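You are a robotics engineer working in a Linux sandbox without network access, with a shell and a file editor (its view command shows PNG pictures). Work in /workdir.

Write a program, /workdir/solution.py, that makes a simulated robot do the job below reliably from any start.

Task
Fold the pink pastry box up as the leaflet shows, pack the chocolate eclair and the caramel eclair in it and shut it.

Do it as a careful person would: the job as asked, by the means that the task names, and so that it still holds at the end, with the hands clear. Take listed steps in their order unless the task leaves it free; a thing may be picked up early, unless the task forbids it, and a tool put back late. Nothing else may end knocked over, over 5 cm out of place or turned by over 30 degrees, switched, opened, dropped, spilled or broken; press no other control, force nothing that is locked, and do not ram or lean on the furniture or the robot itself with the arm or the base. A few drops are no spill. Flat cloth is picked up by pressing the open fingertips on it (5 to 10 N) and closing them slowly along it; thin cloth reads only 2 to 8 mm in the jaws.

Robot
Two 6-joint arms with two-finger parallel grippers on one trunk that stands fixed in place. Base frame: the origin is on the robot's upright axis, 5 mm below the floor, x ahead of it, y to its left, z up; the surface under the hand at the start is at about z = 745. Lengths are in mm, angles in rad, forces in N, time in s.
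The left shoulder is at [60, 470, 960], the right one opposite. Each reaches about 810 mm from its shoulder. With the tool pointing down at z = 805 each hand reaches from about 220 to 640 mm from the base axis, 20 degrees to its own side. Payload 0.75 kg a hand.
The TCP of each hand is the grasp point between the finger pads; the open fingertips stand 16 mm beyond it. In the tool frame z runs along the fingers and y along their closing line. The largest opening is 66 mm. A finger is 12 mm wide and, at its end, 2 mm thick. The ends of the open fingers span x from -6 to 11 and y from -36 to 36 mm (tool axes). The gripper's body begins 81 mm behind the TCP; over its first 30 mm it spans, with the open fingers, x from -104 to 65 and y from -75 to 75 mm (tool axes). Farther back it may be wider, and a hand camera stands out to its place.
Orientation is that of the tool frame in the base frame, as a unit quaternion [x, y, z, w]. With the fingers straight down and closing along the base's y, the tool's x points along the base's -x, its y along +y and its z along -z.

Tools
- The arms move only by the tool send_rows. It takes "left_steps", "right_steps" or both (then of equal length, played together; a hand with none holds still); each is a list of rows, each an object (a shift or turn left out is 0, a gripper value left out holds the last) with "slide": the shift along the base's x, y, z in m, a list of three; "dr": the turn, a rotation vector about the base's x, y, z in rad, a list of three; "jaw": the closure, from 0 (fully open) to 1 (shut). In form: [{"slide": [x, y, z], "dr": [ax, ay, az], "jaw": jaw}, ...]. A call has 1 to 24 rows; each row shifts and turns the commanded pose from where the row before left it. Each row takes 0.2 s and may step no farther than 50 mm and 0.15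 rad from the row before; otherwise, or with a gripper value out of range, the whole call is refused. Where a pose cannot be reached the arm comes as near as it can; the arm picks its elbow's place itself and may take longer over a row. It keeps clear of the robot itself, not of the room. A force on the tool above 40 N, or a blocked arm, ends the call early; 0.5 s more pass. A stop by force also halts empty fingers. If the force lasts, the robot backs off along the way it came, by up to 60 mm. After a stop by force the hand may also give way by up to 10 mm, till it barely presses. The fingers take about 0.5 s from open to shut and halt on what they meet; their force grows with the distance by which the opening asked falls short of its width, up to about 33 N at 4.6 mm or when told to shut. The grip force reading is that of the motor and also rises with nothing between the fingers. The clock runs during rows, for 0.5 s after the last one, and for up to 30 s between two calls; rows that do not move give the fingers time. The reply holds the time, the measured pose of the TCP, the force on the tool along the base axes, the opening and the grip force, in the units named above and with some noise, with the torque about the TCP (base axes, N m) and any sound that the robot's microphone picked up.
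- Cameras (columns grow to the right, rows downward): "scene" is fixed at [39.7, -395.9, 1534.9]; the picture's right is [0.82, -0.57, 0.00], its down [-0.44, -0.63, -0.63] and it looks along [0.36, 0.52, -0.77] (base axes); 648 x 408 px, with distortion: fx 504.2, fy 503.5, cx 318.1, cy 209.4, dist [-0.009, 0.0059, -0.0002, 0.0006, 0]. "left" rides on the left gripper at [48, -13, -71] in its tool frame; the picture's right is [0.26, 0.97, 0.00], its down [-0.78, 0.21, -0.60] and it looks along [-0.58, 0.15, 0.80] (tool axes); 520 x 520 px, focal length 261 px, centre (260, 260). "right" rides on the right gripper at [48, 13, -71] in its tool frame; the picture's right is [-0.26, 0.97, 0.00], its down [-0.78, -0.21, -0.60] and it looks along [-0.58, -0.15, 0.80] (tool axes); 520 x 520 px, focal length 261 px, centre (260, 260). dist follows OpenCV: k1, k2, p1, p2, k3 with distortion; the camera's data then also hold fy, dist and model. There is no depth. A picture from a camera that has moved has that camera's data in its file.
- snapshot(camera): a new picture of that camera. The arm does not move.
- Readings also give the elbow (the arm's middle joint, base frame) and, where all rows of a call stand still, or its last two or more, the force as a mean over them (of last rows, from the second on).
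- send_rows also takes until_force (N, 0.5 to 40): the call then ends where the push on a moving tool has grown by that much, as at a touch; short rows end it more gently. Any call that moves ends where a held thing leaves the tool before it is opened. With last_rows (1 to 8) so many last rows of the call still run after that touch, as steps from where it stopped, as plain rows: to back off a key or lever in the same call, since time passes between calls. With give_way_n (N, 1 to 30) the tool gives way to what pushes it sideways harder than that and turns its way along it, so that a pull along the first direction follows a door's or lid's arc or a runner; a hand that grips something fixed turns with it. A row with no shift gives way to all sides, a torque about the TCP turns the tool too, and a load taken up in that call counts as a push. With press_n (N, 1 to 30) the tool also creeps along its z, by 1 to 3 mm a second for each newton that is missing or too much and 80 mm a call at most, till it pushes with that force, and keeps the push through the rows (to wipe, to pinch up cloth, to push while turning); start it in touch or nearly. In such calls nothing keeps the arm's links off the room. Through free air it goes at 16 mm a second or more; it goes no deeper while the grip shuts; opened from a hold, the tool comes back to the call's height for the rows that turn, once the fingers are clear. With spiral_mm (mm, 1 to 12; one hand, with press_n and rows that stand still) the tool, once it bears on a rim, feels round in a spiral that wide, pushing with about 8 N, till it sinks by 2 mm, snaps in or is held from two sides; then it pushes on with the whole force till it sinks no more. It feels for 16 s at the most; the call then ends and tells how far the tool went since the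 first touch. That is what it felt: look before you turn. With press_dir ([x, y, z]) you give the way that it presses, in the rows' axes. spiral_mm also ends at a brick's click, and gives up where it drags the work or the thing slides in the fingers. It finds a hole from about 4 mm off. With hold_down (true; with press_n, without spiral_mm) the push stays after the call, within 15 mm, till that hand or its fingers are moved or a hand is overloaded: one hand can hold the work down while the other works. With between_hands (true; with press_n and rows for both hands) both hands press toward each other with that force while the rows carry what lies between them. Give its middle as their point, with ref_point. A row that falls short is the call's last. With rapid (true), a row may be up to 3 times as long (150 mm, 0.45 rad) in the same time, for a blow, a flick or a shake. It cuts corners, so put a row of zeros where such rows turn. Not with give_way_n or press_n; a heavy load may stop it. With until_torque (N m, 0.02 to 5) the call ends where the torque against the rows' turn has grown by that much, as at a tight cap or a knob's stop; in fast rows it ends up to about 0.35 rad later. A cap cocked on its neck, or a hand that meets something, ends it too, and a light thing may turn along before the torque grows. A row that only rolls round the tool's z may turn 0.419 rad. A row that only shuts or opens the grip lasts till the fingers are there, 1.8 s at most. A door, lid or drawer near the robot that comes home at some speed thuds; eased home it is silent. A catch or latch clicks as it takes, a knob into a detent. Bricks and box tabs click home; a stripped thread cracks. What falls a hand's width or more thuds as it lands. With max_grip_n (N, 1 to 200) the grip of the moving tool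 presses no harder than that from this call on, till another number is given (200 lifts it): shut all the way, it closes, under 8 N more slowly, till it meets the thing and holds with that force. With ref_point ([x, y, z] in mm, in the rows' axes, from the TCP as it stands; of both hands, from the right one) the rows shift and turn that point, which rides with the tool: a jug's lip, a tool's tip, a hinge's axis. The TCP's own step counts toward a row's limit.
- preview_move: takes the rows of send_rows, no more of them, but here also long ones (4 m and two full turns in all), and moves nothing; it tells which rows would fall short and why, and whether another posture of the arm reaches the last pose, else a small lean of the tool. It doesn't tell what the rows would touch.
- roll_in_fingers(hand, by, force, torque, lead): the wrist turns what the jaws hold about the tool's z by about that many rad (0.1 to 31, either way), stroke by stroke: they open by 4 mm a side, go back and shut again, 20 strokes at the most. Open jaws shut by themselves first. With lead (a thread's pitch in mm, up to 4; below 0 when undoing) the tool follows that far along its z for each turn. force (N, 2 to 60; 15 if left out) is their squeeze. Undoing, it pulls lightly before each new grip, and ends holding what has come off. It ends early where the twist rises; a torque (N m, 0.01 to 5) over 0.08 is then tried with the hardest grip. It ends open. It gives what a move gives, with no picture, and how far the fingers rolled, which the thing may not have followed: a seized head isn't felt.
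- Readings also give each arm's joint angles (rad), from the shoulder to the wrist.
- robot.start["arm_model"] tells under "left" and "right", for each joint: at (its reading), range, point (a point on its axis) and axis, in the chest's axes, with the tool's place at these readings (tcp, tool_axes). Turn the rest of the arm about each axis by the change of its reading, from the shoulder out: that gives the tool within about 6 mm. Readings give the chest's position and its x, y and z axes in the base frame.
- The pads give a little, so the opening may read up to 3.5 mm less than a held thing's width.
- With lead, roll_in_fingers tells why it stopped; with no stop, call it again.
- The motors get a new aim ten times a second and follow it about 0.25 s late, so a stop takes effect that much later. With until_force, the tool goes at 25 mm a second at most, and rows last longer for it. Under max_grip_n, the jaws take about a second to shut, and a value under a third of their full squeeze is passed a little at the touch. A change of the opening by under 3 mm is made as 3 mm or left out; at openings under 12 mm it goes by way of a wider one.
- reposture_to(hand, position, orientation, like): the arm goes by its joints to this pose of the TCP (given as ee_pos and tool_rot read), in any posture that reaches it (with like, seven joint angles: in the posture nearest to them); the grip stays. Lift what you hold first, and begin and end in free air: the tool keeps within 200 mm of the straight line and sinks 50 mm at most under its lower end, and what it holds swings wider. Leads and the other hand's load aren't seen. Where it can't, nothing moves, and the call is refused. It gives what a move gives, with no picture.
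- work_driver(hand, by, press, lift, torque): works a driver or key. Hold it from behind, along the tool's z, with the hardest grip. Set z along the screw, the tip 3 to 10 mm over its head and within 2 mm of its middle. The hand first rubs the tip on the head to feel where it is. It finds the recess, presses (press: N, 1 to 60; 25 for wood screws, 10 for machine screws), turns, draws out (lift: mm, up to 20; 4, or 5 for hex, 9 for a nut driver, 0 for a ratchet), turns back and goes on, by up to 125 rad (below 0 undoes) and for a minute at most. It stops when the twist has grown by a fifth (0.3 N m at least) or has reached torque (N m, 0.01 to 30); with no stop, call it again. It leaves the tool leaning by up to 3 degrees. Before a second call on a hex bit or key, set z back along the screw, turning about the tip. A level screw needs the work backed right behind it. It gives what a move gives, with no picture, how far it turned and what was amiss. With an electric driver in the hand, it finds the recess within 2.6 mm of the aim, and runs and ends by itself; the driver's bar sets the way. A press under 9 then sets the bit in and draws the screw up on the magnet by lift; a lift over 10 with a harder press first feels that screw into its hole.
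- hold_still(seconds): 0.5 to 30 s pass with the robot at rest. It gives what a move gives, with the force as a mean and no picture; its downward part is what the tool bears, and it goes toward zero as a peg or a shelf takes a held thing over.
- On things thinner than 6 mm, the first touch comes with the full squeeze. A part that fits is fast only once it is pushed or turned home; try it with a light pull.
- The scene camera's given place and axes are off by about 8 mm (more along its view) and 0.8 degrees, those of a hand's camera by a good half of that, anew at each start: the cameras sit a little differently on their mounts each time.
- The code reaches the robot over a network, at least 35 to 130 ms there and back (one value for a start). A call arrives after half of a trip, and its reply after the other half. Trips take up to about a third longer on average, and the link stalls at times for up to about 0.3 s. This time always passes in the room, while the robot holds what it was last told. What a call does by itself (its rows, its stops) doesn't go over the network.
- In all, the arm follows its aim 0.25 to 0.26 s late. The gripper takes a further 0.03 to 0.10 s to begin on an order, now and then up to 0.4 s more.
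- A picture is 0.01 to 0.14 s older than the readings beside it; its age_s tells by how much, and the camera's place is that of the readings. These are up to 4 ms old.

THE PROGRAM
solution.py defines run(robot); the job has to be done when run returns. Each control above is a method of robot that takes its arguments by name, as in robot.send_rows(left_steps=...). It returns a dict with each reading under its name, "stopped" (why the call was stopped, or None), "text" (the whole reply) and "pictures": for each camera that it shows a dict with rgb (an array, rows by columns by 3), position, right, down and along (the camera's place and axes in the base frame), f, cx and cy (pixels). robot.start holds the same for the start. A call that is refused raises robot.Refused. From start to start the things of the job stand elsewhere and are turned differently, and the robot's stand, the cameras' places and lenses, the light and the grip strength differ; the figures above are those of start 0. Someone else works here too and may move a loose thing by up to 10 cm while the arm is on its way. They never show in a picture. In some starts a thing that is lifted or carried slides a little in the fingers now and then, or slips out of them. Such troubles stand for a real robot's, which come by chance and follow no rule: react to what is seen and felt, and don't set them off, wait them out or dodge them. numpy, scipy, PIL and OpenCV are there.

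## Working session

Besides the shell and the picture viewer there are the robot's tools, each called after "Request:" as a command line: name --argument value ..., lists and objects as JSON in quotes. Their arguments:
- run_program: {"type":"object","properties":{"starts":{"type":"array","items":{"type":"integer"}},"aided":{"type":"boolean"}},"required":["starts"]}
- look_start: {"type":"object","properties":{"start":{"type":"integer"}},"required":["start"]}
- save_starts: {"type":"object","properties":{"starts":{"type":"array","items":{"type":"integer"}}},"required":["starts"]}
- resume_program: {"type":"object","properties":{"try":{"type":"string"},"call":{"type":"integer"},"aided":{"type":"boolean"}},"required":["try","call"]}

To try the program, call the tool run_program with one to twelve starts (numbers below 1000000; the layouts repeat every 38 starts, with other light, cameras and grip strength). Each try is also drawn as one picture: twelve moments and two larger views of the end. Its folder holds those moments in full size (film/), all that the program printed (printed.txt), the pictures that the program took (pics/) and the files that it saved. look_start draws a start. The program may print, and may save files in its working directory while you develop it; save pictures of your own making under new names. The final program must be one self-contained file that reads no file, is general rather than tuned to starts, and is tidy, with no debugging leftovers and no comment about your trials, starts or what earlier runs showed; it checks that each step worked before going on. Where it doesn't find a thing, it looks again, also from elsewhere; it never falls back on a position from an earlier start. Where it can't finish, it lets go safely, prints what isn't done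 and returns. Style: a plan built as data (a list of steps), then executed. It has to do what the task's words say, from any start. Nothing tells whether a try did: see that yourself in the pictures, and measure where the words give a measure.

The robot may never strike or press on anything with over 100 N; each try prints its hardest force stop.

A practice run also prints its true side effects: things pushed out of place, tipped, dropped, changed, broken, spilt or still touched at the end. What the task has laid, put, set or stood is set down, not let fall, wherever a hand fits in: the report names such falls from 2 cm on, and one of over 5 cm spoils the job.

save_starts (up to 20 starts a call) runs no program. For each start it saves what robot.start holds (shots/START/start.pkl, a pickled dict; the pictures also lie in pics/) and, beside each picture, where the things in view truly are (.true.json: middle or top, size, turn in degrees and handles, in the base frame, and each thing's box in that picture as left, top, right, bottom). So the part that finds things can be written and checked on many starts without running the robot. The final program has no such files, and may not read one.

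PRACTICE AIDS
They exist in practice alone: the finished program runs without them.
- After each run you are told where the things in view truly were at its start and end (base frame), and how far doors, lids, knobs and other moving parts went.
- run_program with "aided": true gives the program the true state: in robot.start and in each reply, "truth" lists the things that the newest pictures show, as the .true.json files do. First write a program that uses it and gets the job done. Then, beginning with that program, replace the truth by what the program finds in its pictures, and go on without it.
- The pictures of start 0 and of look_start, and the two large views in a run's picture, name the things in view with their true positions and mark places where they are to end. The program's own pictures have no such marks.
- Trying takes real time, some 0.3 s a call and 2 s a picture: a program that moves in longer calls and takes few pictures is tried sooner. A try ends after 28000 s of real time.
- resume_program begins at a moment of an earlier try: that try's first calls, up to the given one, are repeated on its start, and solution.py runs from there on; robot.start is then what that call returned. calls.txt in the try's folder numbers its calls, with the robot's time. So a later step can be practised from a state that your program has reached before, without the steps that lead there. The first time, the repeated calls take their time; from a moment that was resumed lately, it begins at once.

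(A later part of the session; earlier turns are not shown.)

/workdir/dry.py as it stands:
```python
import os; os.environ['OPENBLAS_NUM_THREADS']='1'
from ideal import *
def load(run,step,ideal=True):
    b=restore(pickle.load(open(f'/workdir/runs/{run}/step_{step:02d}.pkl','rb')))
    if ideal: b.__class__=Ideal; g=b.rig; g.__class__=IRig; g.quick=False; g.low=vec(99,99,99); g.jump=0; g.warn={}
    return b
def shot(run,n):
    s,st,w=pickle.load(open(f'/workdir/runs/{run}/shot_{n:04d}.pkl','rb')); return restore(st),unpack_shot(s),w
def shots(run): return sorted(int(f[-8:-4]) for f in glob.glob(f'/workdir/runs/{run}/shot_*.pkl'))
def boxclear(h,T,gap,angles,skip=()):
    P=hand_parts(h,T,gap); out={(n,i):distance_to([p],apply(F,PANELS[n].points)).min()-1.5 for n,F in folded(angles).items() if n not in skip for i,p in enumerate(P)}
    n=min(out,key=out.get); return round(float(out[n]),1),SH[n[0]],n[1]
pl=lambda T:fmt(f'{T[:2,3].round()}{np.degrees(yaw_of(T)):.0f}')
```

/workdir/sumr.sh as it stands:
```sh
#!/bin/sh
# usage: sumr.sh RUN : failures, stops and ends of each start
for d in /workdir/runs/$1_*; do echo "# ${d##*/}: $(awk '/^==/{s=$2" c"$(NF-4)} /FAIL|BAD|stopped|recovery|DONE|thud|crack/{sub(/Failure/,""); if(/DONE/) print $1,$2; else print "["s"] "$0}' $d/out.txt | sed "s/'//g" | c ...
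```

```bash
cd /workdir && ls && wc -l src/*.py
```

```text
__pycache__
a0.txt
a1.txt
arr.py
arr2.py
cal.pkl
calls.py
dev.py
dev0.py
dry.py
ed.py
f1.txt
f2.txt
fake.py
feas.py
film.py
fing.pkl
fing.py
flat.pkl
flat.py
flat2.py
g1.pkl
g3.pkl
gl.py
gl2.py
hook.py
ideal.py
ids.pkl
jq.py
last.sh
lay.py
lg.sh
mc.py
mkcal.py
mont.py
old
pics
prims.py
rect.py
runs
shots
solution.py
src
start0
stub.sh
sumr.sh
sweep.py
t1.py
top.py
trayset.pkl
trayset.py
trk.py
v
   240 src/a_kin.py
    57 src/b_shape.py
    57 src/b_tbox.py
   257 src/c_rig.py
   264 src/d_see.py
   109 src/e_things.py
   229 src/f_bench.py
   190 src/g_hands.py
   206 src/h_arrange.py
   406 src/i_fold.py
   121 src/j_pack.py
    62 src/k_plan.py
  2198 total
```

```bash
cd /workdir && ./sumr.sh 065 200 | grep -E "^#|FAIL|DONE"; cat src/k_plan.py
```

```text
# 065_start121: [20 c493] look#516 swing_lid:391 look:179 7s BAD err[-5 2]-2 lid=86/91 lt=90/84 li=90/95 rt=90/80 ri=90/99 rw=106/101
[21 c527] FAIL (the box does not look as it should) [press_lid:404, look:188]
[21 c527] FAIL (the box does not look as it should) [press_lid:404, look:188]
[21 c527] FAIL (the box does not look as it should) [press_lid:404, look:188]
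# 065_start132: [15 c366] #380 pack:119 carry_over:100 reach:57 travel:61 travel:256 stopped : stopped in row 7 (right hand): the held thing left the tool; the commanded pose is now the measured one
[15 c366] FAIL (the chocolate eclair is not in the fingers) [pack:119, carry_over:105, check_load:73]
[21 c566] FAIL (the box does not look as it should) [press_lid:404, look:188]
[21 c566] FAIL (the box does not look as it should) [press_lid:404, look:188]
DONE t1383
# 065_start135: [7 c167] #186 raise_front:126 stopped : stopped in row 17 (left hand): the held thing left the tool; the commanded pose is now the measured one
[21 c505] FAIL (the box does not look as it should) [press_lid:404, look:188]
DONE t1176
# 065_start137: [7 c147] #167 raise_front:126 stopped : stopped in row 16 (left hand): the held thing left the tool; the commanded pose is now the measured one
[20 c474] FAIL (the lid crease stands at 102 degrees) [swing_lid:392, require:13]
[20 c474] FAIL (the lid crease stands at 102 degrees) [swing_lid:392, require:13]
[20 c474] FAIL (the lid crease stands at 102 degrees) [swing_lid:392, require:13]
# 065_start138: [7 c165] #184 raise_front:126 stopped : stopped in row 17 (left hand): the held thing left the tool; the commanded pose is now the measured one
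[20 c478] FAIL (the lid crease stands at 103 degrees) [swing_lid:392, require:13]
[20 c478] FAIL (the lid crease stands at 103 degrees) [swing_lid:392, require:13]
[20 c478] FAIL (the lid crease stands at 103 degrees) [swing_lid:392, require:13]
# 065_start139: [7 c155] #175 raise_front:126 stopped : stopped in row 18 (left hand): the held thing left the tool; the commanded pose is now the measured one
[16 c371] FAIL (the caramel eclair is not in the fingers) [pack:119, carry_over:105, check_load:73]
DONE t1157
# 065_start140: [20 c488] FAIL (the lid crease stands at 103 degrees) [swing_lid:392, require:13]
[20 c488] FAIL (the lid crease stands at 103 degrees) [swing_lid:392, require:13]
[20 c488] FAIL (the lid crease stands at 104 degrees) [swing_lid:392, require:13]
# 065_start143: [7 c172] #192 raise_front:126 stopped : stopped in row 15 (left hand): the held thing left the tool; the commanded pose is now the measured one
[21 c522] FAIL (the box does not look as it should) [press_lid:404, look:188]
DONE t1202
# 065_start145: [7 c181] #200 raise_front:126 stopped : stopped in row 20 (left hand): the held thing left the tool; the commanded pose is now the measured one
DONE t1042
# 065_start148: [3 c52] FAIL (the right hand has no hold of the tray (opening 0.0)) [make_room:110, move_tray:105, slide_tray:85, check_grip:83]
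[3 c52] FAIL (the right hand has no hold of the tray (opening 0.0)) [make_room:110, move_tray:105, slide_tray:85, check_grip:83]
[3 c52] FAIL (the right hand has no hold of the tray (opening 0.0)) [make_room:110, move_tray:105, slide_tray:85, check_grip:83]
# 065_start149: [7 c155] #174 raise_front:126 stopped : stopped in row 19 (left hand): the held thing left the tool; the commanded pose is now the measured one
[16 c386] FAIL (the caramel eclair cannot be made out) [pack:119, carry_over:96, pick_up:76, hover:68]
[16 c386] FAIL (the caramel eclair cannot be made out) [pack:119, carry_over:96, pick_up:76, hover:68]
[16 c386] FAIL (the caramel eclair cannot be made out) [pack:119, carry_over:96, pick_up:76, hover:68]
# 065_start151: [7 c163] #183 raise_front:126 stopped : stopped in row 20 (left hand): the held thing left the tool; the commanded pose is now the measured one
DONE t1043


# ---------------------------------------------------------------- the plan

Step = namedtuple("Step", "name action arguments", defaults=((),))
ATTEMPTS = 3
PLAN = [
    Step("find the flat box", Packer.find_blank),
    Step("calibrate the arms on it", Packer.survey, (VANTAGES[0],)),
    Step("find the tray and the free part of the table", Packer.map_table),
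    Step("make room between the arms", Packer.make_room),
    Step("slide the flat box between the arms", Packer.slide_blank),
    Step("calibrate the arms there", Packer.survey, (VANTAGES[1],)),
    Step("fold up the back wall", Packer.raise_back),
    Step("fold up the front wall", Packer.raise_front),
    Step("fold in the right back ear", Packer.fold_ear, (RIGHT, "back")),
    Step("fold in the right front ear", Packer.fold_ear, (RIGHT, "front")),
    Step("fold in the left front ear", Packer.fold_ear, (LEFT, "front")),
    Step("fold in the left back ear", Packer.fold_ear, (LEFT, "back")),
    Step("set the back wall upright", Packer.straighten_back, (LEFT,)),
    Step("fold and lock the left side", Packer.fold_side, (LEFT,)),
    Step("fold and lock the right side", Packer.fold_side, (RIGHT,)),
    Step("pack the chocolate eclair", Packer.pack, ("chocolate",)),
    Step("pack the caramel eclair", Packer.pack, ("caramel",)),
    Step("fold the lid's left wing", Packer.fold_wing, (LEFT,)),
    Step("fold the lid's right wing", Packer.fold_wing, (RIGHT,)),
    Step("fold the tuck flap", Packer.fold_flap),
    Step("lower the lid", Packer.swing_lid),
    Step("press the lid shut", Packer.press_lid),
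    Step("put the tray back", Packer.return_tray),
    Step("take the hands away", Packer.withdraw),
]


def attempt(packer, action, *arguments):
    """Runs an action, which checks its own result; gives what went wrong, or None."""
    try:
        action(packer, *arguments)
    except (Failure, packer.robot.Refused) as trouble:
        return trouble


def recover(packer):
    """Takes the hands off after a mishap and finds out how the box stands now."""
    packer.doubts = {name: max(doubt, 12) for name, doubt in packer.doubts.items()}
    surveyed = (Packer.release, Packer.glance, Packer.withdraw, Packer.find_box_again)
    for action in surveyed if packer.surveys else (Packer.withdraw, Packer.find_blank):
        attempt(packer, action)


def run(robot):
    packer = Packer(robot)
    for number, step in enumerate(PLAN):
        for _ in range(ATTEMPTS):
            trouble = attempt(packer, step.action, *step.arguments)
            if trouble is None:
                break
            print(f"Could not {step.name}: {trouble}.")
            recover(packer)
        else:
            print("Not done: " + "; ".join(step.name for step in PLAN[number:]) + ".")
            return
```

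```bash
cd /workdir && cat src/f_bench.py
```

```text
# ---------------------------------------------------------------- the work bench

CAMERAS = (*HANDS, "scene")
MIDDLE = vec(400, 80, 745)
VANTAGES = (((0, 8, 0, 150), (-35, 35, 60, 110), (-10, 45, 140, 150), (10, 35, -80, 110), (10, 25, -140, 80), (60, 15, -40, 170)),
            ((0, 12, -70, 110), (-30, 55, -100, 130), (10, 45, -150, 110), (-40, 30, 10, 90), (10, 40, 80, 90), (-25, 50, 140, 130)))
LOOKOUTS = ((0, 20, -70, 150), (0, 8, 0, 190), (-20, 45, 140, 190))


class Bench:
    """What is known about the table, the box and the robot's own errors, and the looks that keep it up to date."""

    def __init__(self, robot):
        self.robot = robot
        self.rig = Rig(robot)
        self.place = pose(MIDDLE)
        self.angles = dict.fromkeys(NAMES[1:], 0.0)
        self.scene = given_pose(robot.start["pictures"]["scene"])
        self.surveys = []
        self.shots = []
        self.doubts = {}
        self.sighting = None
        self.table = None
        self.tray = None
        self.eclairs = {}
        self.packed = {}

    @property
    def height(self):
        return self.place[2, 3]

    def shoot(self, camera):
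        """A picture with the readings that belong to it."""
        picture = self.robot.snapshot(camera=camera)["pictures"][camera]
        return camera, picture, {hand: (self.rig.joints(hand), self.rig.gap(hand)) for hand in HANDS}

    def develop(self, shot, hide_box=False):
        camera, picture, readings = shot
        parts = [(STAND, np.eye(4))] + [(PANELS[name].solid, self.place @ T) for name, T in folded(self.angles).items() if hide_box]
        for hand, (q, gap) in readings.items():
            T = self.rig.arms[hand].tip(q)
            own = hand_parts(hand, T, gap)
            parts += own[:2] if hand == camera else own + limb_parts(hand, q)
            parts += [(solid, T) for solid in self.rig.loads[hand]]
        return View(picture, self.rig.arms[camera].camera(readings[camera][0]) if camera in HANDS else self.scene, parts)

    def view(self, camera, hide_box=False):
        return self.develop(self.shoot(camera), hide_box)

    def obstacles(self, hand):
        other = OTHER[hand]
        points = [box_points(self.place, self.angles), points_of(hand_parts(other, self.rig.goal(other), self.rig.gap(other)))]
        points += [apply(T, sheet(ECLAIR, 12) + (0, 0, ECLAIR[2] / 2)) for T in self.eclairs.values()]
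        if self.table:
            points += [self.table.fence(self.height), apply(self.tray, sheet(TRAY, 20) + (0, 0, TRAY[2]))]
        return np.vstack(points)

    def travel(self, hand, T, gap=OPEN, later=()):
        self.rig.travel(hand, self.rig.posture(hand, T, later), gap, self.obstacles(hand), self.height)

    def peer(self, hand, target, turn, tilt, roll, distance):
        """Points a hand's camera at a target between the open fingers, from farther back or above where it has to."""
        heading, arm, obstacles = heading_to(hand, target), self.rig.arms[hand], self.obstacles(hand)
        for back in range(0, 300, 20):
            for lean in (tilt, tilt / 2):
                R = rolled_tool(heading + turn * SIDE[hand], lean, roll * SIDE[hand])
                sight = R @ unit(TIP[:3, 3] - arm.mount[:3, 3] + (20, 0, 0))
                tip = target - distance * sight - back * vec(cos(heading), sin(heading), -0.3)
                T = pose(tip, rot(0.7 * np.cross(sight, unit(target - tip))) @ R)
                if any(q[2] < 2.6 and self.rig.clearance(hand, q, OPEN, obstacles, self.height) > 25 for q in arm.postures(T, 0.1)):
                    self.travel(hand, T)
                    return True
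        return False

    def sight_blank(self, view, reach, turn):
        """The flat blank as one camera sees it, or None."""
        play = (15, 0.012 if view.T is self.scene else 0.06)
        sighting = Sighting([view], scan_box([view], self.place, {}, reach, turn), {}, (1e-3, 1e-3, 1e-5), {}, play)
        return sighting if sighting.share() > 0.75 and sighting.matched.sum() > 60 else None

    def find_blank(self):
        for target in MIDDLE + vec((0, 0, 0), (0, 170, 0), (0, -170, 0)):
            for hand in sorted(HANDS, key=lambda hand: self.rig.tip(hand)[1, 3] * SIDE[hand]):
                self.stand_by(hand, target)
            found = [s for s in (self.sight_blank(self.view(camera), 300, np.pi) for camera in CAMERAS) if s]
            if found:
                seen = max(found, key=lambda s: s.matched.sum()).seen_at[0]
                self.place = pose((*seen[:2, 3], self.height), rot_z(yaw_of(seen)))
                return
        raise Failure("the flat box is not to be seen")

    def stand_by(self, hand, target=MIDDLE, aside=250):
        tip = vec(320, 40 + aside * SIDE[hand], 990)
        T = pose(tip, axes_from(target - tip - (0, 0, 500), shoulder(hand) - tip))
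        if np.abs(difference(T, self.rig.goal(hand)) * WEIGHTS).max() > 1:
            self.travel(hand, T)

    def survey(self, vantages):
        """Shows the flat blank to both hands' cameras from several sides, and calibrates the arms and cameras by it."""
        shots = []
        for hand in HANDS:
            own = [self.shoot(hand) for vantage in vantages if self.peer(hand, apply(self.place, (0, 45, 0)), *vantage)]
            self.stand_by(hand)
            shots += own + [self.shoot(hand)]
            if not self.surveys:
                self.rig.arms[hand].mount = finger_mount(hand, [picture for _, picture, _ in own])
        shots.append(self.shoot("scene"))
        self.calibrate(self.measure(shots))
        survey = self.calibrate(self.measure(shots))
        if any(sum(record[0] == hand for record in survey[1]) < 3 for hand in HANDS):
            raise Failure("the views of the flat box disagree")
        self.surveys.append(survey)
        self.shots = shots

    def measure(self, shots):
        """For each shot that shows the blank: the camera, the readings, the blank's pose in that camera and its weight."""
        records = []
        for shot in shots:
            view = self.develop(shot)
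            sighting = self.sight_blank(view, 60, 0.16)
            if sighting:
                doubt = sighting.covariance[3:, 3:] + np.diag(np.repeat((0.3, 0.0015), 3)**2)
                records.append((shot[0], shot[2], inv(view.T) @ sighting.seen_at[0], np.linalg.cholesky(np.linalg.inv(doubt)).T))
        return records

    def calibrate(self, records):
        """Fits the joints' offsets, the arms' footing and the blank's places to all surveys so far."""
        surveys = self.surveys + [(self.place, [record for record in records if record[0] in HANDS])]
        limits = np.tile(vec(0.02, 0.008, 0.008, 0.04, 0.025, 0.025, 3, 3, 3, 0.008, 0.008, 0.008), 2)

        def misses(x):
            for arm, own in zip(self.rig.arms.values(), x[:24].reshape(2, 12)):
                arm.offsets, arm.base = own[:6], pose(shoulder(arm.hand)) @ nudge(own[6:]) @ pose(-shoulder(arm.hand))
            out = [x[:24] / limits]
            for (place, seen), shift in zip(surveys, x[25:].reshape(-1, 3)):
                self.place = slid(pose((*place[:2, 3], x[24]), place[:3, :3]), *shift)
                out += [weight @ difference(inv(self.rig.arms[hand].camera(readings[hand][0]) @ M) @ self.place, np.eye(4))
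                        for hand, readings, M, weight in seen]
            return np.concatenate(out)

        start = np.r_[np.zeros(24), self.height, np.zeros(3 * len(surveys))]
        fit = least_squares(misses, least_squares(misses, start, x_scale="jac").x, loss="soft_l1", x_scale="jac", max_nfev=25)
        errors = np.linalg.norm(misses(fit.x)[24:].reshape(-1, 6), axis=1)
        for camera, _, M, _ in records:
            if camera == "scene":
                self.scene = self.place @ inv(M)
        return self.place, [record for error, record in zip(errors[::-1], surveys[-1][1][::-1]) if error < 6]

    def expect(self, doubt, angles):
        """Takes note of where creases should have come to rest, give or take so many degrees."""
        self.angles.update(angles)
        self.doubts.update(dict.fromkeys(angles, doubt))

    def settle(self, *names):
        """Takes note of creases that are held at right angles from now on."""
        for name in names:
            self.angles[name] = 90
            self.doubts.pop(name, None)

    def glance(self, spread=4):
        """Updates the box's place and creases from what the cameras see now; tells whether they saw it well."""
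        views = [self.view(camera) for camera in CAMERAS]
        seen = Sighting(views, self.place, self.angles, (spread, spread, spread / 100), self.doubts)
        if seen.share() < 0.75:
            moved = Sighting(views, scan_box(views, self.place, self.angles, 120, 0.7), self.angles, (6, 6, 0.06), self.doubts)
            seen = max(seen.reconsidered(), moved.reconsidered(), key=Sighting.merit)
        else:
            seen = seen.reconsidered()
        if not seen.trusted():
            return False
        self.sighting, self.place, self.angles = seen, seen.place, seen.angles
        self.doubts = {name: np.hypot(seen.errors[name], 4) for name in self.doubts}
        return True

    def look(self, *hands, spread=4, anew=False):
        """Looks at the box from where the hands are and then, or at once if anew, from vantages of the named hands in turn."""
        if not anew and self.glance(spread):
            return
        for vantage in LOOKOUTS:
            for hand in hands:
                if OTHER[hand] in hands:
                    self.stand_by(OTHER[hand])
                if self.peer(hand, apply(self.place, (0, 20, 40)), *vantage) and self.glance(spread):
                    return
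            self.doubts = {name: max(doubt, 20) for name, doubt in self.doubts.items()}
        raise Failure("the box does not look as it should")

    def look_at_tray(self):
        """Finds the tray and the eclairs on it from above, about where it was last seen."""
        for roll in (0, -60, 60, 0):
            self.peer(RIGHT, self.tray[:3, 3], 0, 10, roll, 230)
            self.shots.append(self.shoot(RIGHT))
            view, before = self.develop(self.shots[-1], hide_box=True), self.tray
            seen = {kind: find_eclair(view, kind, pose(ON_TRAY) @ before, 130) for kind in KINDS if kind not in self.packed}
            self.eclairs = {kind: T for kind, T in seen.items() if T is not None}
            guesses = [(before, 20), (before, 120)]
            if len(self.eclairs) == 2:
                a, b = (T[:3, 3] - ON_TRAY for T in self.eclairs.values())
                guesses[0] = pose((a + b) / 2, axes_from(UP, a - b)), 20
            found = next((T for T in (find_tray(view, *guess) for guess in guesses) if T is not None), None)
            if found is not None:
                self.tray = found
                if apart(found, before) < 60:
                    return
        raise Failure("the tray is not to be seen")

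    def locate_eclair(self, kind):
        """Looks for an eclair all over the table."""
        middle = pose(ON_TRAY + (430, -150, self.height))
        for aside in ((0, 0, 0), (-60, -180, 0), (60, 150, 0), (-120, 0, 0), (120, -100, 0)):
            self.peer(RIGHT, middle[:3, 3] + aside, 0, 8, 0, 240)
            self.shots += [self.shoot(RIGHT), self.shoot("scene")]
            for shot in self.shots[-2:]:
                found = find_eclair(self.develop(shot, hide_box=True), kind, middle, 300)
                if found is not None:
                    return found
        raise Failure(f"the {kind} eclair is not to be seen")

    def map_table(self):
        """Finds the tray under the eclairs, the table's edges and the leaflet."""
        self.tray = self.locate_eclair("caramel") @ pose(-ON_TRAY, rot_z(np.pi / 2))
        self.look_at_tray()
        for target, roll in (((420, -250), -90), ((330, -380), 0), ((480, -380), -90)):
            if self.peer(RIGHT, vec(*target, self.height), 0, 10, roll, 230):
                self.shots.append(self.shoot(RIGHT))
        self.table = Table((self.develop(shot) for shot in self.shots), self.height,
                           [box_points(self.place, {}), apply(self.tray, sheet(TRAY, 8))])
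```

```bash
cd /workdir && sed -n 300,410p src/i_fold.py; sed -n 1,30p src/i_fold.py
```

```text
        self.go(hand, key(start, 30), key(start))
        self.check_grip(hand, name)
        self.expect(15, {name: rest})
        self.go(hand, *(key(a) for a in np.linspace(start, angle, 13)), speed=80)
        self.rig.wait(3)
        self.go(hand, *(key(a) for a in np.linspace(angle, rest, 6)), key(rest, 20), speed=80)
        self.draw_back(hand, 40)
        self.look(hand, anew=True)

    def present_lid(self, hand, place):
        """Has the other hand hold the lid with the box at one of its places, and frees this one."""
        if not any(self.holding.values()) and np.abs(difference(self.place, self.places[place]) * WEIGHTS).max() > 35:
            self.bring(self.places[place])
        self.hold_lid(OTHER[hand])
        self.let_go(hand)
        self.stand_by(hand)
        self.carry(OTHER[hand], self.places[place])
        self.look(hand, spread=8, anew=True)

    def fold_wing(self, hand):
        s, name = -SIDE[hand], hand + " wing"
        self.present_lid(hand, "wings")
        if self.angles[name] < 55:
            self.twist(hand, name, (s * 105, 174), (-s * sin(25), -cos(25)), (s, 0), 128)
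        self.require(name, 55, 125)
        self.hold_lid(hand)
        self.rig.wait(2)

    def fold_flap(self):
        self.present_lid(RIGHT, "lid")
        self.twist(RIGHT, "flap", (25, 242), (-cos(53), -sin(53)), (0, -1), 110)
        self.require("flap", 45, 85)

    def astride(self, lid, flap, slant, gap, force=0, out=35):
        """The right hand's key with its front finger on the flap or, without a flap angle, with its rear finger on the lid."""
        R = axes_from((-cos(38), -sin(38) * cos(slant), sin(38) * sin(slant)), (-1, 0, 0))
        T = touching("lid", {}, (5, 167.5), R, gap, 1) if flap is None else touching("flap", {"flap": flap}, (5, 206.1 + out), R, gap, -1)
        return Key(self.frame("lid", lid=lid) @ T, gap, -force * UP)

    def bend_flap_in(self, lid):
        """Sets the right hand astride the lid's front corner."""
        self.reach(RIGHT, self.astride(lid, 35, 5, 54, out=42).T, 54, [self.astride(a, 114, 36, 45) for a in (max(lid, 8), 64)])
        stations = (55, 5, 0), (70, 10, 2), (85, 18, 2.5), (100, 28, 2.5)
        self.go(RIGHT, *(self.astride(lid, flap, slant, 54, force) for flap, slant, force in stations), speed=40)

    def hand_over_lid(self, lid):
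        """Both hands tip the upright lid forward; then the left one leaves it to the right one."""
        if not self.holding[LEFT]:
            self.present_lid(RIGHT, "lid")
        self.bend_flap_in(LID_HELD)
        aside, angles = -self.here(LEFT)[0, 3], np.linspace(LID_HELD, lid, 4)[1:]
        self.together({RIGHT: [self.astride(a, 100, 28, 54, 2) for a in angles], LEFT: [self.lid_grip(LEFT, aside, lid=a) for a in angles]}, 40)
        self.expect(8, {"lid": lid, "flap": 100})
        self.let_go(LEFT)
        self.go(LEFT, Key(LID_VIEW))
        self.glance()

    def back_stop(self):
        """Sets the shut left fingers behind the back wall, so that the box cannot slide away from the push on its flap."""
        for heading in (-22, -14, -6):
            T = touching("back", self.angles, (-14, 92), tool(heading, 52, UP))
            if self.can_reach(LEFT, self.place @ pose((0, 12, 0)) @ T, 0):
                self.reach(LEFT, pose((0, 12, 0)) @ T, 0)
                return self.go(LEFT, Key(T, 0, 2 * FRONTWARD), speed=30)

    def lower_lid(self, *angles):
        for lid in angles:
            self.go(RIGHT, *(self.astride(a, 114, 36, 45, 2.5) for a in (lid - 4, lid)), speed=50)
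            self.expect(20, {"lid": 0.65 * lid, "flap": 75})
            if self.rig.lag(RIGHT) > 11:
                raise Failure("the lid jams")

    def swing_lid(self):
        """Brings the lid down with the flap bent to pass inside the front wall; then the rear finger pushes on alone."""
        lid = self.angles["lid"]
        if lid < 20:
            self.hand_over_lid(9)
            self.lower_lid(19, 29)
            self.back_stop()
        elif lid < 62:
            self.back_stop()
            self.bend_flap_in(lid)
        if lid < 62:
            self.lower_lid(*np.linspace(max(lid, 29), 64, 4)[1:])
            stations = (68, 44, 46, 4), (73, 60, 48, 5), (79, 76, 52, 6), (88, 90, 56, 6)
            self.go(RIGHT, *(self.astride(angle, None, *rest) for angle, *rest in stations), speed=30)
            self.rig.wait(1)
            self.expect(10, {"lid": 86, "flap": 92} if self.rig.lag(RIGHT) < 12 else {"lid": 48, "flap": 65})
            self.shift(RIGHT, 50 * UP, OPEN)
            self.shift(LEFT, (-20, 12, 20))
            self.reach(LEFT, LID_VIEW)
            self.look(LEFT, RIGHT)
        self.require("lid", 62, 102)

    def press_lid(self):
        """Presses the lid home, after bringing it down again if it has sprung open."""
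        R = inward(RIGHT, 35, UP)
        self.swing_lid()
        self.reach(LEFT, LID_VIEW)
        self.reach(RIGHT, pose((0, -30, 120), R), 0)
        self.go(RIGHT, *(at((0, -30, z), R, 0, -force * UP) for z, force in ((85, 4), (60, 4), (60, 12))), speed=25)
        self.rig.wait(3)
        self.go(RIGHT, at((0, -30, 60), R), at((0, -30, 110), R))
        self.expect(10, {"lid": 90, "flap": 90})
        self.look(RIGHT, anew=True)
        self.require("lid", 86, 104)
        self.settle("lid", "flap", "left wing", "right wing")


# ---------------------------------------------------------------- folding

LID_VIEW = pose((-160, -20, 150), tool(10, 62, UP))


class Folder(Arranger):
    """The folds of the leaflet. Card springs back by about two fifths, so each crease is folded well past its place."""

    def require(self, name, low, high):
        if not low <= self.angles[name] <= high:
            raise Failure(f"the {name} crease stands at {self.angles[name]:.0f} degrees")

    def pry(self, hand, crease, y, length, push, lift, angle, aside=0, later=()):
        """Raises a flat panel by friction: one finger pushes on its cut edge and rises on an arc."""
        out, R = vec(-SIDE[hand], 0, 0), inward(hand, 12, FRONTWARD)

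        def key(radius, z, force=(0, 0, 0)):
            return finger_at(out * (crease + radius) + (0, y, z), R, out, OPEN, force)

        def arc(angles):
            return [key(length * cos(a), level + length * sin(a), (0, aside, 0) - push * (out * cos(a) + UP * sin(a))
                        + lift * min(1, 0.3 + a / 20) * (UP * cos(a) - out * sin(a))) for a in angles]

        self.reach(hand, key(length + 8, 70).T, OPEN, later)
        self.look(hand)
        self.reach(hand, key(length + 8, 20).T, OPEN, later)
        self.go(hand, key(length + 7, 7), key(length + 5, 0, -2 * UP), speed=35)
        level = self.sinking(hand)
```

```bash
cd /workdir && cat src/d_see.py; cat gl.py
```

```text
# ---------------------------------------------------------------- pictures

PINK = 0.17


def given_pose(picture):
    return pose(picture["position"], axes_from(picture["along"], picture["right"]))


def sample(image, pixels, outside=0.0, order=1):
    return map_coordinates(image, [pixels[..., 1], pixels[..., 0]], order=order, cval=outside)


def search(score, points, place, reach, turn, step, halvings=3):
    """The best score of a thing's points as it slides and turns about a place, and where it is; from coarse to fine."""
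    radius = np.sqrt((points[:, :2]**2).sum(1).mean())

    def tries(about, reach, turn, step):
        span = np.arange(-round(reach / step), round(reach / step) + 1) * step
        shifts, turns = block(span, span, (0,)), round(turn * radius / step)
        for a in np.arange(-turns, turns + 1) * step / radius:
            scores = score(apply(slid(about, 0, 0, a), points) + shifts[:, None])
            scores -= 5e-5 * (np.linalg.norm(shifts, axis=1) + radius * abs(a))
            yield scores.max(), slid(about, *shifts[scores.argmax(), :2], a)

    best = heapq.nlargest(5, tries(place, reach, turn, step), key=lambda t: t[0])
    for fine in step / 2**np.arange(1, halvings + 1):
        best = [max(tries(T, 2 * fine, fine / radius, fine), key=lambda t: t[0]) for _, T in best]
    return max(best, key=lambda t: t[0])


class View:
    """A picture with the true pose of its camera and a mask of what the robot's own parts hide."""

    def __init__(self, picture, T, parts=()):
        self.T = T
        self.focal = vec(picture["f"], picture.get("fy", picture["f"]))
        self.centre = vec(picture["cx"], picture["cy"]) - 0.5
        rgb = np.ascontiguousarray(picture["rgb"])
        if "dist" in picture:
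            rgb = cv2.undistort(rgb, np.vstack([np.c_[np.diag(self.focal), self.centre], (0, 0, 1)]), vec(*picture["dist"]))
        self.rgb = cv2.GaussianBlur(rgb.astype(np.float32), (0, 0), 0.8)
        red, green, blue = cv2.split(self.rgb)
        self.light = (red + green + blue) / 3
        self.magenta = red + blue - 2 * green
        self.pinkness = np.log((red + 15) * (blue + 15) / (green + 15)**2)
        hidden = np.zeros(red.shape, np.uint8)
        for solid, place in parts:
            points = apply(place, solid.points)
            points = points[apply(inv(T), points)[:, 2] > 4]
            if len(points):
                cv2.fillConvexPoly(hidden, cv2.convexHull(np.clip(self.pixels(points), -3e4, 3e4).astype(np.int32)), 1)
        self.hidden = cv2.dilate(hidden, np.ones((7, 7))).astype(np.float32)
        pink = (self.pinkness > PINK) & (self.magenta > 14)
        self.votes = np.where(pink, 1, -1.0 * (self.light > 60)) * (1 - self.hidden)

    def pixels(self, points):
        local = apply(inv(self.T), points)
        return self.centre + self.focal * local[..., :2] / np.maximum(local[..., 2:], 1e-3)

    def rays(self, pixels):
        flat = (pixels - self.centre) / self.focal
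        return np.concatenate([flat, np.ones_like(flat[..., :1])], -1) @ self.T[:3, :3].T

    def across(self, points, along, outward):
        """For points on edges: their pixels, the edges' outward normals there, and how moving a point shifts it along that."""
        pixels = self.pixels(points)
        normals = unit((self.pixels(points + 0.1 * along) - pixels)[:, ::-1] * (1, -1) + 1e-12)
        slopes = np.column_stack([((self.pixels(points + 0.1 * e) - pixels) * normals).sum(1) * 10 for e in np.eye(3)])
        sign = np.where((slopes * outward).sum(1, keepdims=True) < 0, -1, 1)
        return pixels, normals * sign, slopes * sign

    def pink_edges(self, pixels, normals, reach):
        """How far along each normal the pink ends; NaN where it doesn't within reach."""
        steps = np.arange(-np.ceil(reach.max()) - 3, reach.max() + 3.1, 0.5)
        lines = pixels[:, None] + normals[:, None] * steps[:, None]
        magenta, pinkness = sample(self.magenta, lines), sample(self.pinkness, lines)
        seen = sample(self.hidden, lines, 1, 0) == 0
        drop, steps = magenta[:, 4:-8] - magenta[:, 8:-4], steps[6:-6]
        fits = ((np.maximum(pinkness[:, :-12], pinkness[:, 3:-9]) > PINK + 0.04) & seen[:, :-12] & seen[:, 12:] & (drop > 7)
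                & (np.minimum(pinkness[:, 9:-3], pinkness[:, 12:]) < PINK + 0.02) & (np.abs(steps) <= reach[:, None])
                & (drop >= np.roll(drop, 1, 1)) & (drop > np.roll(drop, -1, 1)))
        best = np.where(fits, np.abs(steps) / reach[:, None] - drop / 40, 9).argmin(1)
        rows = np.arange(len(best))
        a, b, c = (drop[rows, (best + k) % len(steps)] for k in (-1, 0, 1))
        return np.where(fits[rows, best], steps[best] + 0.25 * (a - c) / np.minimum(a - 2 * b + c, -1e-6), np.nan)


def finger_mount(hand, pictures):
    """Where a hand's camera sits on its tool, from the edges of the open fingers in its pictures."""
    view = View({**pictures[0], "rgb": np.mean([p["rgb"] for p in pictures], 0)}, inv(TIP) @ nominal_mount(hand))
    nominal = view.T
    edges = (((4.9, 34.95, 0), (13.4, 53.35, -42), (0, 1, 0.4), 14), ((-3.2, 32.9, 0), (3.2, 32.9, 0), (0, -1, 0), 6),
             ((-4.85, 32.9, 0), (-24.65, 38.4, -55), (-1, -1, 0), 14))
    points, along, outward = np.transpose([
        vec(p, unit(np.subtract(b, a)), out) * (1, side, 1)
        for side in (-1, 1) for a, b, out, count in edges for p in np.linspace(a, b, count + 2)[1:-1]], (1, 0, 2))
    normals = view.across(points, along, outward)[1]
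    shifts = block(*[np.arange(-15, 15.1, 1.5)] * 3)
    tried, shade = view.pixels(points - shifts[:, None]), cv2.GaussianBlur(np.log(view.light + 15), (0, 0), 2)
    contrast = sample(shade, np.clip(tried + 4 * normals, 0, 519)) - sample(shade, np.clip(tried - 4 * normals, 0, 519))
    x = np.r_[shifts[np.clip(contrast, -1, 0.7).mean(1).argmax()], 0, 0, 0]

    def misses(x):
        view.T = pose(nominal[:3, 3] + x[:3], rot(x[3:]) @ nominal[:3, :3])
        return np.r_[((view.pixels(points) - found) * normals).sum(1) * clear, x / vec(8, 8, 8, 0.012, 0.012, 0.012)]

    found, clear = 0, 0
    for reach in (8, 5, 3):
        misses(x)
        pixels, steps = view.pixels(points), np.arange(-reach, reach + 0.1, 0.25)
        light = sample(view.light, pixels[:, None] + normals[:, None] * steps[:, None])
        rise = light[:, 6:] - light[:, :-6]
        found = pixels + normals * steps[rise.argmax(1) + 3, None]
        clear = (rise.max(1) > 10) & (np.abs(pixels - view.centre) < 250).all(1)
        x = least_squares(misses, x, loss="cauchy", x_scale="jac").x
    misses(x)
    return TIP @ view.T


# ---------------------------------------------------------------- seeing the box

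NAMES = list(PANELS)


def lineage(name):
    return [name] + lineage(PANELS[name].parent) if name else []


def edge_samples():
    """Points along both faces' rims: place, direction, outward normal, panel number, and whether the card is cut there."""
    rows = []
    for number, panel in enumerate(PANELS.values()):
        for a, b in zip(panel.outline, np.roll(panel.outline, -1, 0)):
            along, count = unit((*(b - a), 0)), int(np.linalg.norm(b - a) / 5)
            out = np.cross(along, (0, 0, 1))
            out *= np.sign(out[:2] @ (a - panel.outline.mean(0)))
            for x, y in np.linspace(a, b, 2 * count + 1)[1::2]:
                cut = all(other.solid.distance(vec(x, y, CARD / 2) + out) > 0 for other in PANELS.values())
                if not (abs(x) < 13 and y < -100 or abs(y) < 12 and abs(x) > 190):
                    rows += [(x, y, z, *along, *out, number, cut) for z in (0, CARD)]
    rows = np.array(rows)
    return rows[:, :3], rows[:, 3:6], rows[:, 6:9], rows[:, 9].astype(int), rows[:, 10] > 0


EDGE_POINTS, EDGE_ALONG, EDGE_OUT, EDGE_PANEL, EDGE_CUT = edge_samples()


def first_hit(frames, eye, rays):
    """The number of the panel that each ray meets first, or -1."""
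    depths = [np.full(len(rays), 1e8)]
    for panel, T in zip(PANELS.values(), frames):
        planes = panel.solid.planes
        rate = rays @ T[:3, :3] @ planes[:, :3].T + 1e-12
        depth = -(planes[:, :3] @ apply(inv(T), eye) + planes[:, 3]) / rate
        enter, leave = np.where(rate < 0, depth, 0).max(1), np.where(rate > 0, depth, 1e9).min(1)
        depths.append(np.where(enter < leave, enter, 1e9))
    return np.argmin(depths, 0) - 1


def visible_edges(view, frames):
    """The rim samples at which pink should end in a view: numbers, points, pixels, normals and slopes."""
    turns, eye = frames[EDGE_PANEL, :3, :3], view.T[:3, 3]
    points, along, out = (np.einsum("nij,nj->ni", turns, v) for v in (EDGE_POINTS, EDGE_ALONG, EDGE_OUT))
    points = points + frames[EDGE_PANEL, :3, 3]
    pixels, normals, slopes = view.across(points, along, out)
    facing = ((eye - points) * turns[:, :, 2]).sum(1) * (EDGE_POINTS[:, 2] - CARD / 2) > 0
    keep = np.flatnonzero((facing | ~EDGE_CUT) & (sample(view.hidden, pixels, 1, 0) == 0))
    inside, beside, beyond = (first_hit(frames, eye, view.rays(pixels[keep] + k * normals[keep])) for k in (-1.5, 1.5, 3))
    own = EDGE_PANEL[keep]
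    keep = keep[(inside == own) & ((beside < 0) & (beyond < 0) | (beside == own) & EDGE_CUT[keep])]
    return keep, points[keep], pixels[keep], normals[keep], slopes[keep]


def scan_box(views, place, angles, reach, turn):
    """The place within reach at which the most of the box falls on pink."""
    def score(points):
        votes = np.hstack([sample(view.votes, view.pixels(points), 0, 0) for view in views])
        return np.minimum(votes, 2 * votes).mean(1)

    return search(score, box_points(np.eye(4), angles)[::13], place, reach, turn, 20)[1]


class Sighting:
    """The box's place and creases, fitted to the card's edges in some views.

    spread is how far off the place may be (x, y, turn), doubts the same in degrees for the creases that may have moved,
    and play for each camera's pose (shift, turn).
    """

    def __init__(self, views, place, angles, spread, doubts, play=(0.8, 0.004)):
        self.views, self.before, self.creases = views, (place, angles), list(doubts)
        self.prior = np.r_[spread, list(doubts.values()), np.tile(np.repeat(play, 3), len(views))]
        x = np.zeros(len(self.prior))
        for width in (1, 0.7, 0.45, 0.3, 0.18, 0.1, 0.04, 0, 0):
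            self.adopt(x)
            matches = [self.match(i, width) for i in range(len(views))]
            J, misses, noise, self.samples = (np.concatenate(column) for column in zip(*matches))
            weights = np.nan_to_num(0.3 / noise**2 / (1 + (misses / noise / 2)**2)**2)
            self.covariance = np.linalg.inv(J.T @ (J * weights[:, None]) + np.diag(self.prior**-2.0))
            x += self.covariance @ (J.T @ (weights * np.nan_to_num(misses)) - x / self.prior**2)
        self.adopt(x)
        self.by_view = [np.abs(misses) < 3 * noise for _, misses, noise, _ in matches]
        self.matched = np.concatenate(self.by_view)
        self.errors = dict(zip(["x", "y", "turn"] + self.creases, np.sqrt(np.diag(self.covariance))))

    def adopt(self, x):
        place, angles = self.before
        self.place = slid(place, *x[:3])
        self.angles = {**angles, **{name: angles.get(name, 0) + change for name, change in zip(self.creases, x[3:])}}
        self.seen_at = [self.place @ nudge(own) for own in x[3 + len(self.creases):].reshape(-1, 6)]

    def match(self, index, width):
        view, place = self.views[index], self.seen_at[index]
        frames = place @ np.array(list(folded(self.angles).values()))
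        samples, points, pixels, normals, slopes = visible_edges(view, frames)
        J = np.zeros((len(samples), len(self.prior)))
        moments = np.cross(points - place[:3, 3], slopes)
        J[:, :3] = np.c_[slopes[:, :2], moments[:, 2]]
        for column, name in enumerate(self.creases, 3):
            T, moves = frames[NAMES.index(name)], np.array([name in lineage(other) for other in NAMES])[EDGE_PANEL[samples]]
            J[:, column] = np.radians(np.cross(points - apply(T, PANELS[name].pivot), slopes) @ T[:3, :3] @ PANELS[name].axis) * moves
        first = 3 + len(self.creases) + 6 * index
        J[:, first:first + 6] = np.c_[slopes @ place[:3, :3], moments @ place[:3, :3]]
        scale = np.linalg.norm(slopes, axis=1)
        loose = width * np.minimum(2.5 * np.linalg.norm(J * self.prior, axis=1), 60)
        misses = view.pink_edges(pixels, normals, 2 + scale + loose) if len(samples) else np.zeros(0)
        return J, misses, 0.3 + 0.25 * scale + loose / 5, samples

    def found(self, names):
        """For each expected edge point, of the named panels or of all, whether it was found in its place."""
        return self.matched[np.isin(EDGE_PANEL[self.samples], [NAMES.index(name) for name in names or NAMES])]

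    def share(self, *names):
        return self.found(names).sum() / (len(self.found(names)) + 2)

    def trusted(self):
        """Whether most edges were found, in all views together or in one good one, and they pin the box's place down."""
        clear = self.share() > 0.55 or any(found.sum() > max(80, 0.8 * len(found)) for found in self.by_view)
        return clear and max(self.errors["x"], self.errors["y"], 100 * self.errors["turn"]) < 1.5 and self.angles["lid"] < 104

    def merit(self, *names):
        return np.where(self.found(names), 1, -0.4).sum()

    def sprung_back(self, name, angle):
        """A crease at an angle, and the ones that open along with it."""
        if name.endswith("outer"):
            limits = {other: angle + 20 for other in self.creases if name in lineage(other)}
        else:
            limits = {"flap": max(angle, 55)} if name == "lid" else {}
        return {**{other: min(self.before[1][other], limit) for other, limit in limits.items()}, name: angle}

    def reconsidered(self):
        """The best fit when each crease that is in real doubt, and whose panel wasn't found well, starts from other angles."""
        best, spread, doubts = self, self.prior[:3], dict(zip(self.creases, self.prior[3:]))
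        for name in sorted(self.creases, key=NAMES.index):
            if doubts[name] >= 8 and min(best.share(name), best.share() + 0.05) < 0.7 and not name.endswith("top"):
                starts = [{**best.angles, **self.sprung_back(name, angle)} for angle in (0, 22, 45, 68, 90)]
                others = [Sighting(self.views, self.before[0], start, spread, {**doubts, name: 12}) for start in starts]
                to_beat = best.merit() + (12 if best.merit(name) > -1 else -5)
                best = max((seen for seen in others if seen.merit(name) > 5 and seen.merit() > to_beat), key=Sighting.merit, default=best)
        return best
# offline replay of glances
from dry import *
def glance_data(run,n):
    ns,a,k=pickle.load(open(f'/workdir/runs/{run}/glance_{n:04d}.pkl','rb')); ANG.clear(); S=[shot(run,m) for m in ns]; b=S[0][0]
    return b,[b.develop(s[1]) for s in S],(a[0] if a else 4),S[0][2]
def glances(pat):
    for f in sorted(glob.glob(f'/workdir/runs/{pat}/glance_*.pkl')): yield f.split('/')[-2],int(f[-8:-4])
if __name__=='__main__':
    R=[]
    for run,n in glances(sys.argv[1]):
        b,V,sp,w=glance_data(run,n); fresh=[k for k,d in b.doubts.items() if d==int(d) and d>=6]
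        if not fresh: continue
        s=Sighting(V,b.place,b.angles,(sp,sp,sp/100),b.doubts)
        for k in fresh: R.append((run,n,w.split(':')[0],k,b.angles[k],s.angles[k],ANG.get(k,np.nan),s.share(k),int((EDGE_PANEL[s.samples]==NAMES.index(k)).sum()),s.errors[k],s.share()))
    pickle.dump(R,open(sys.argv[2],'wb'))
```

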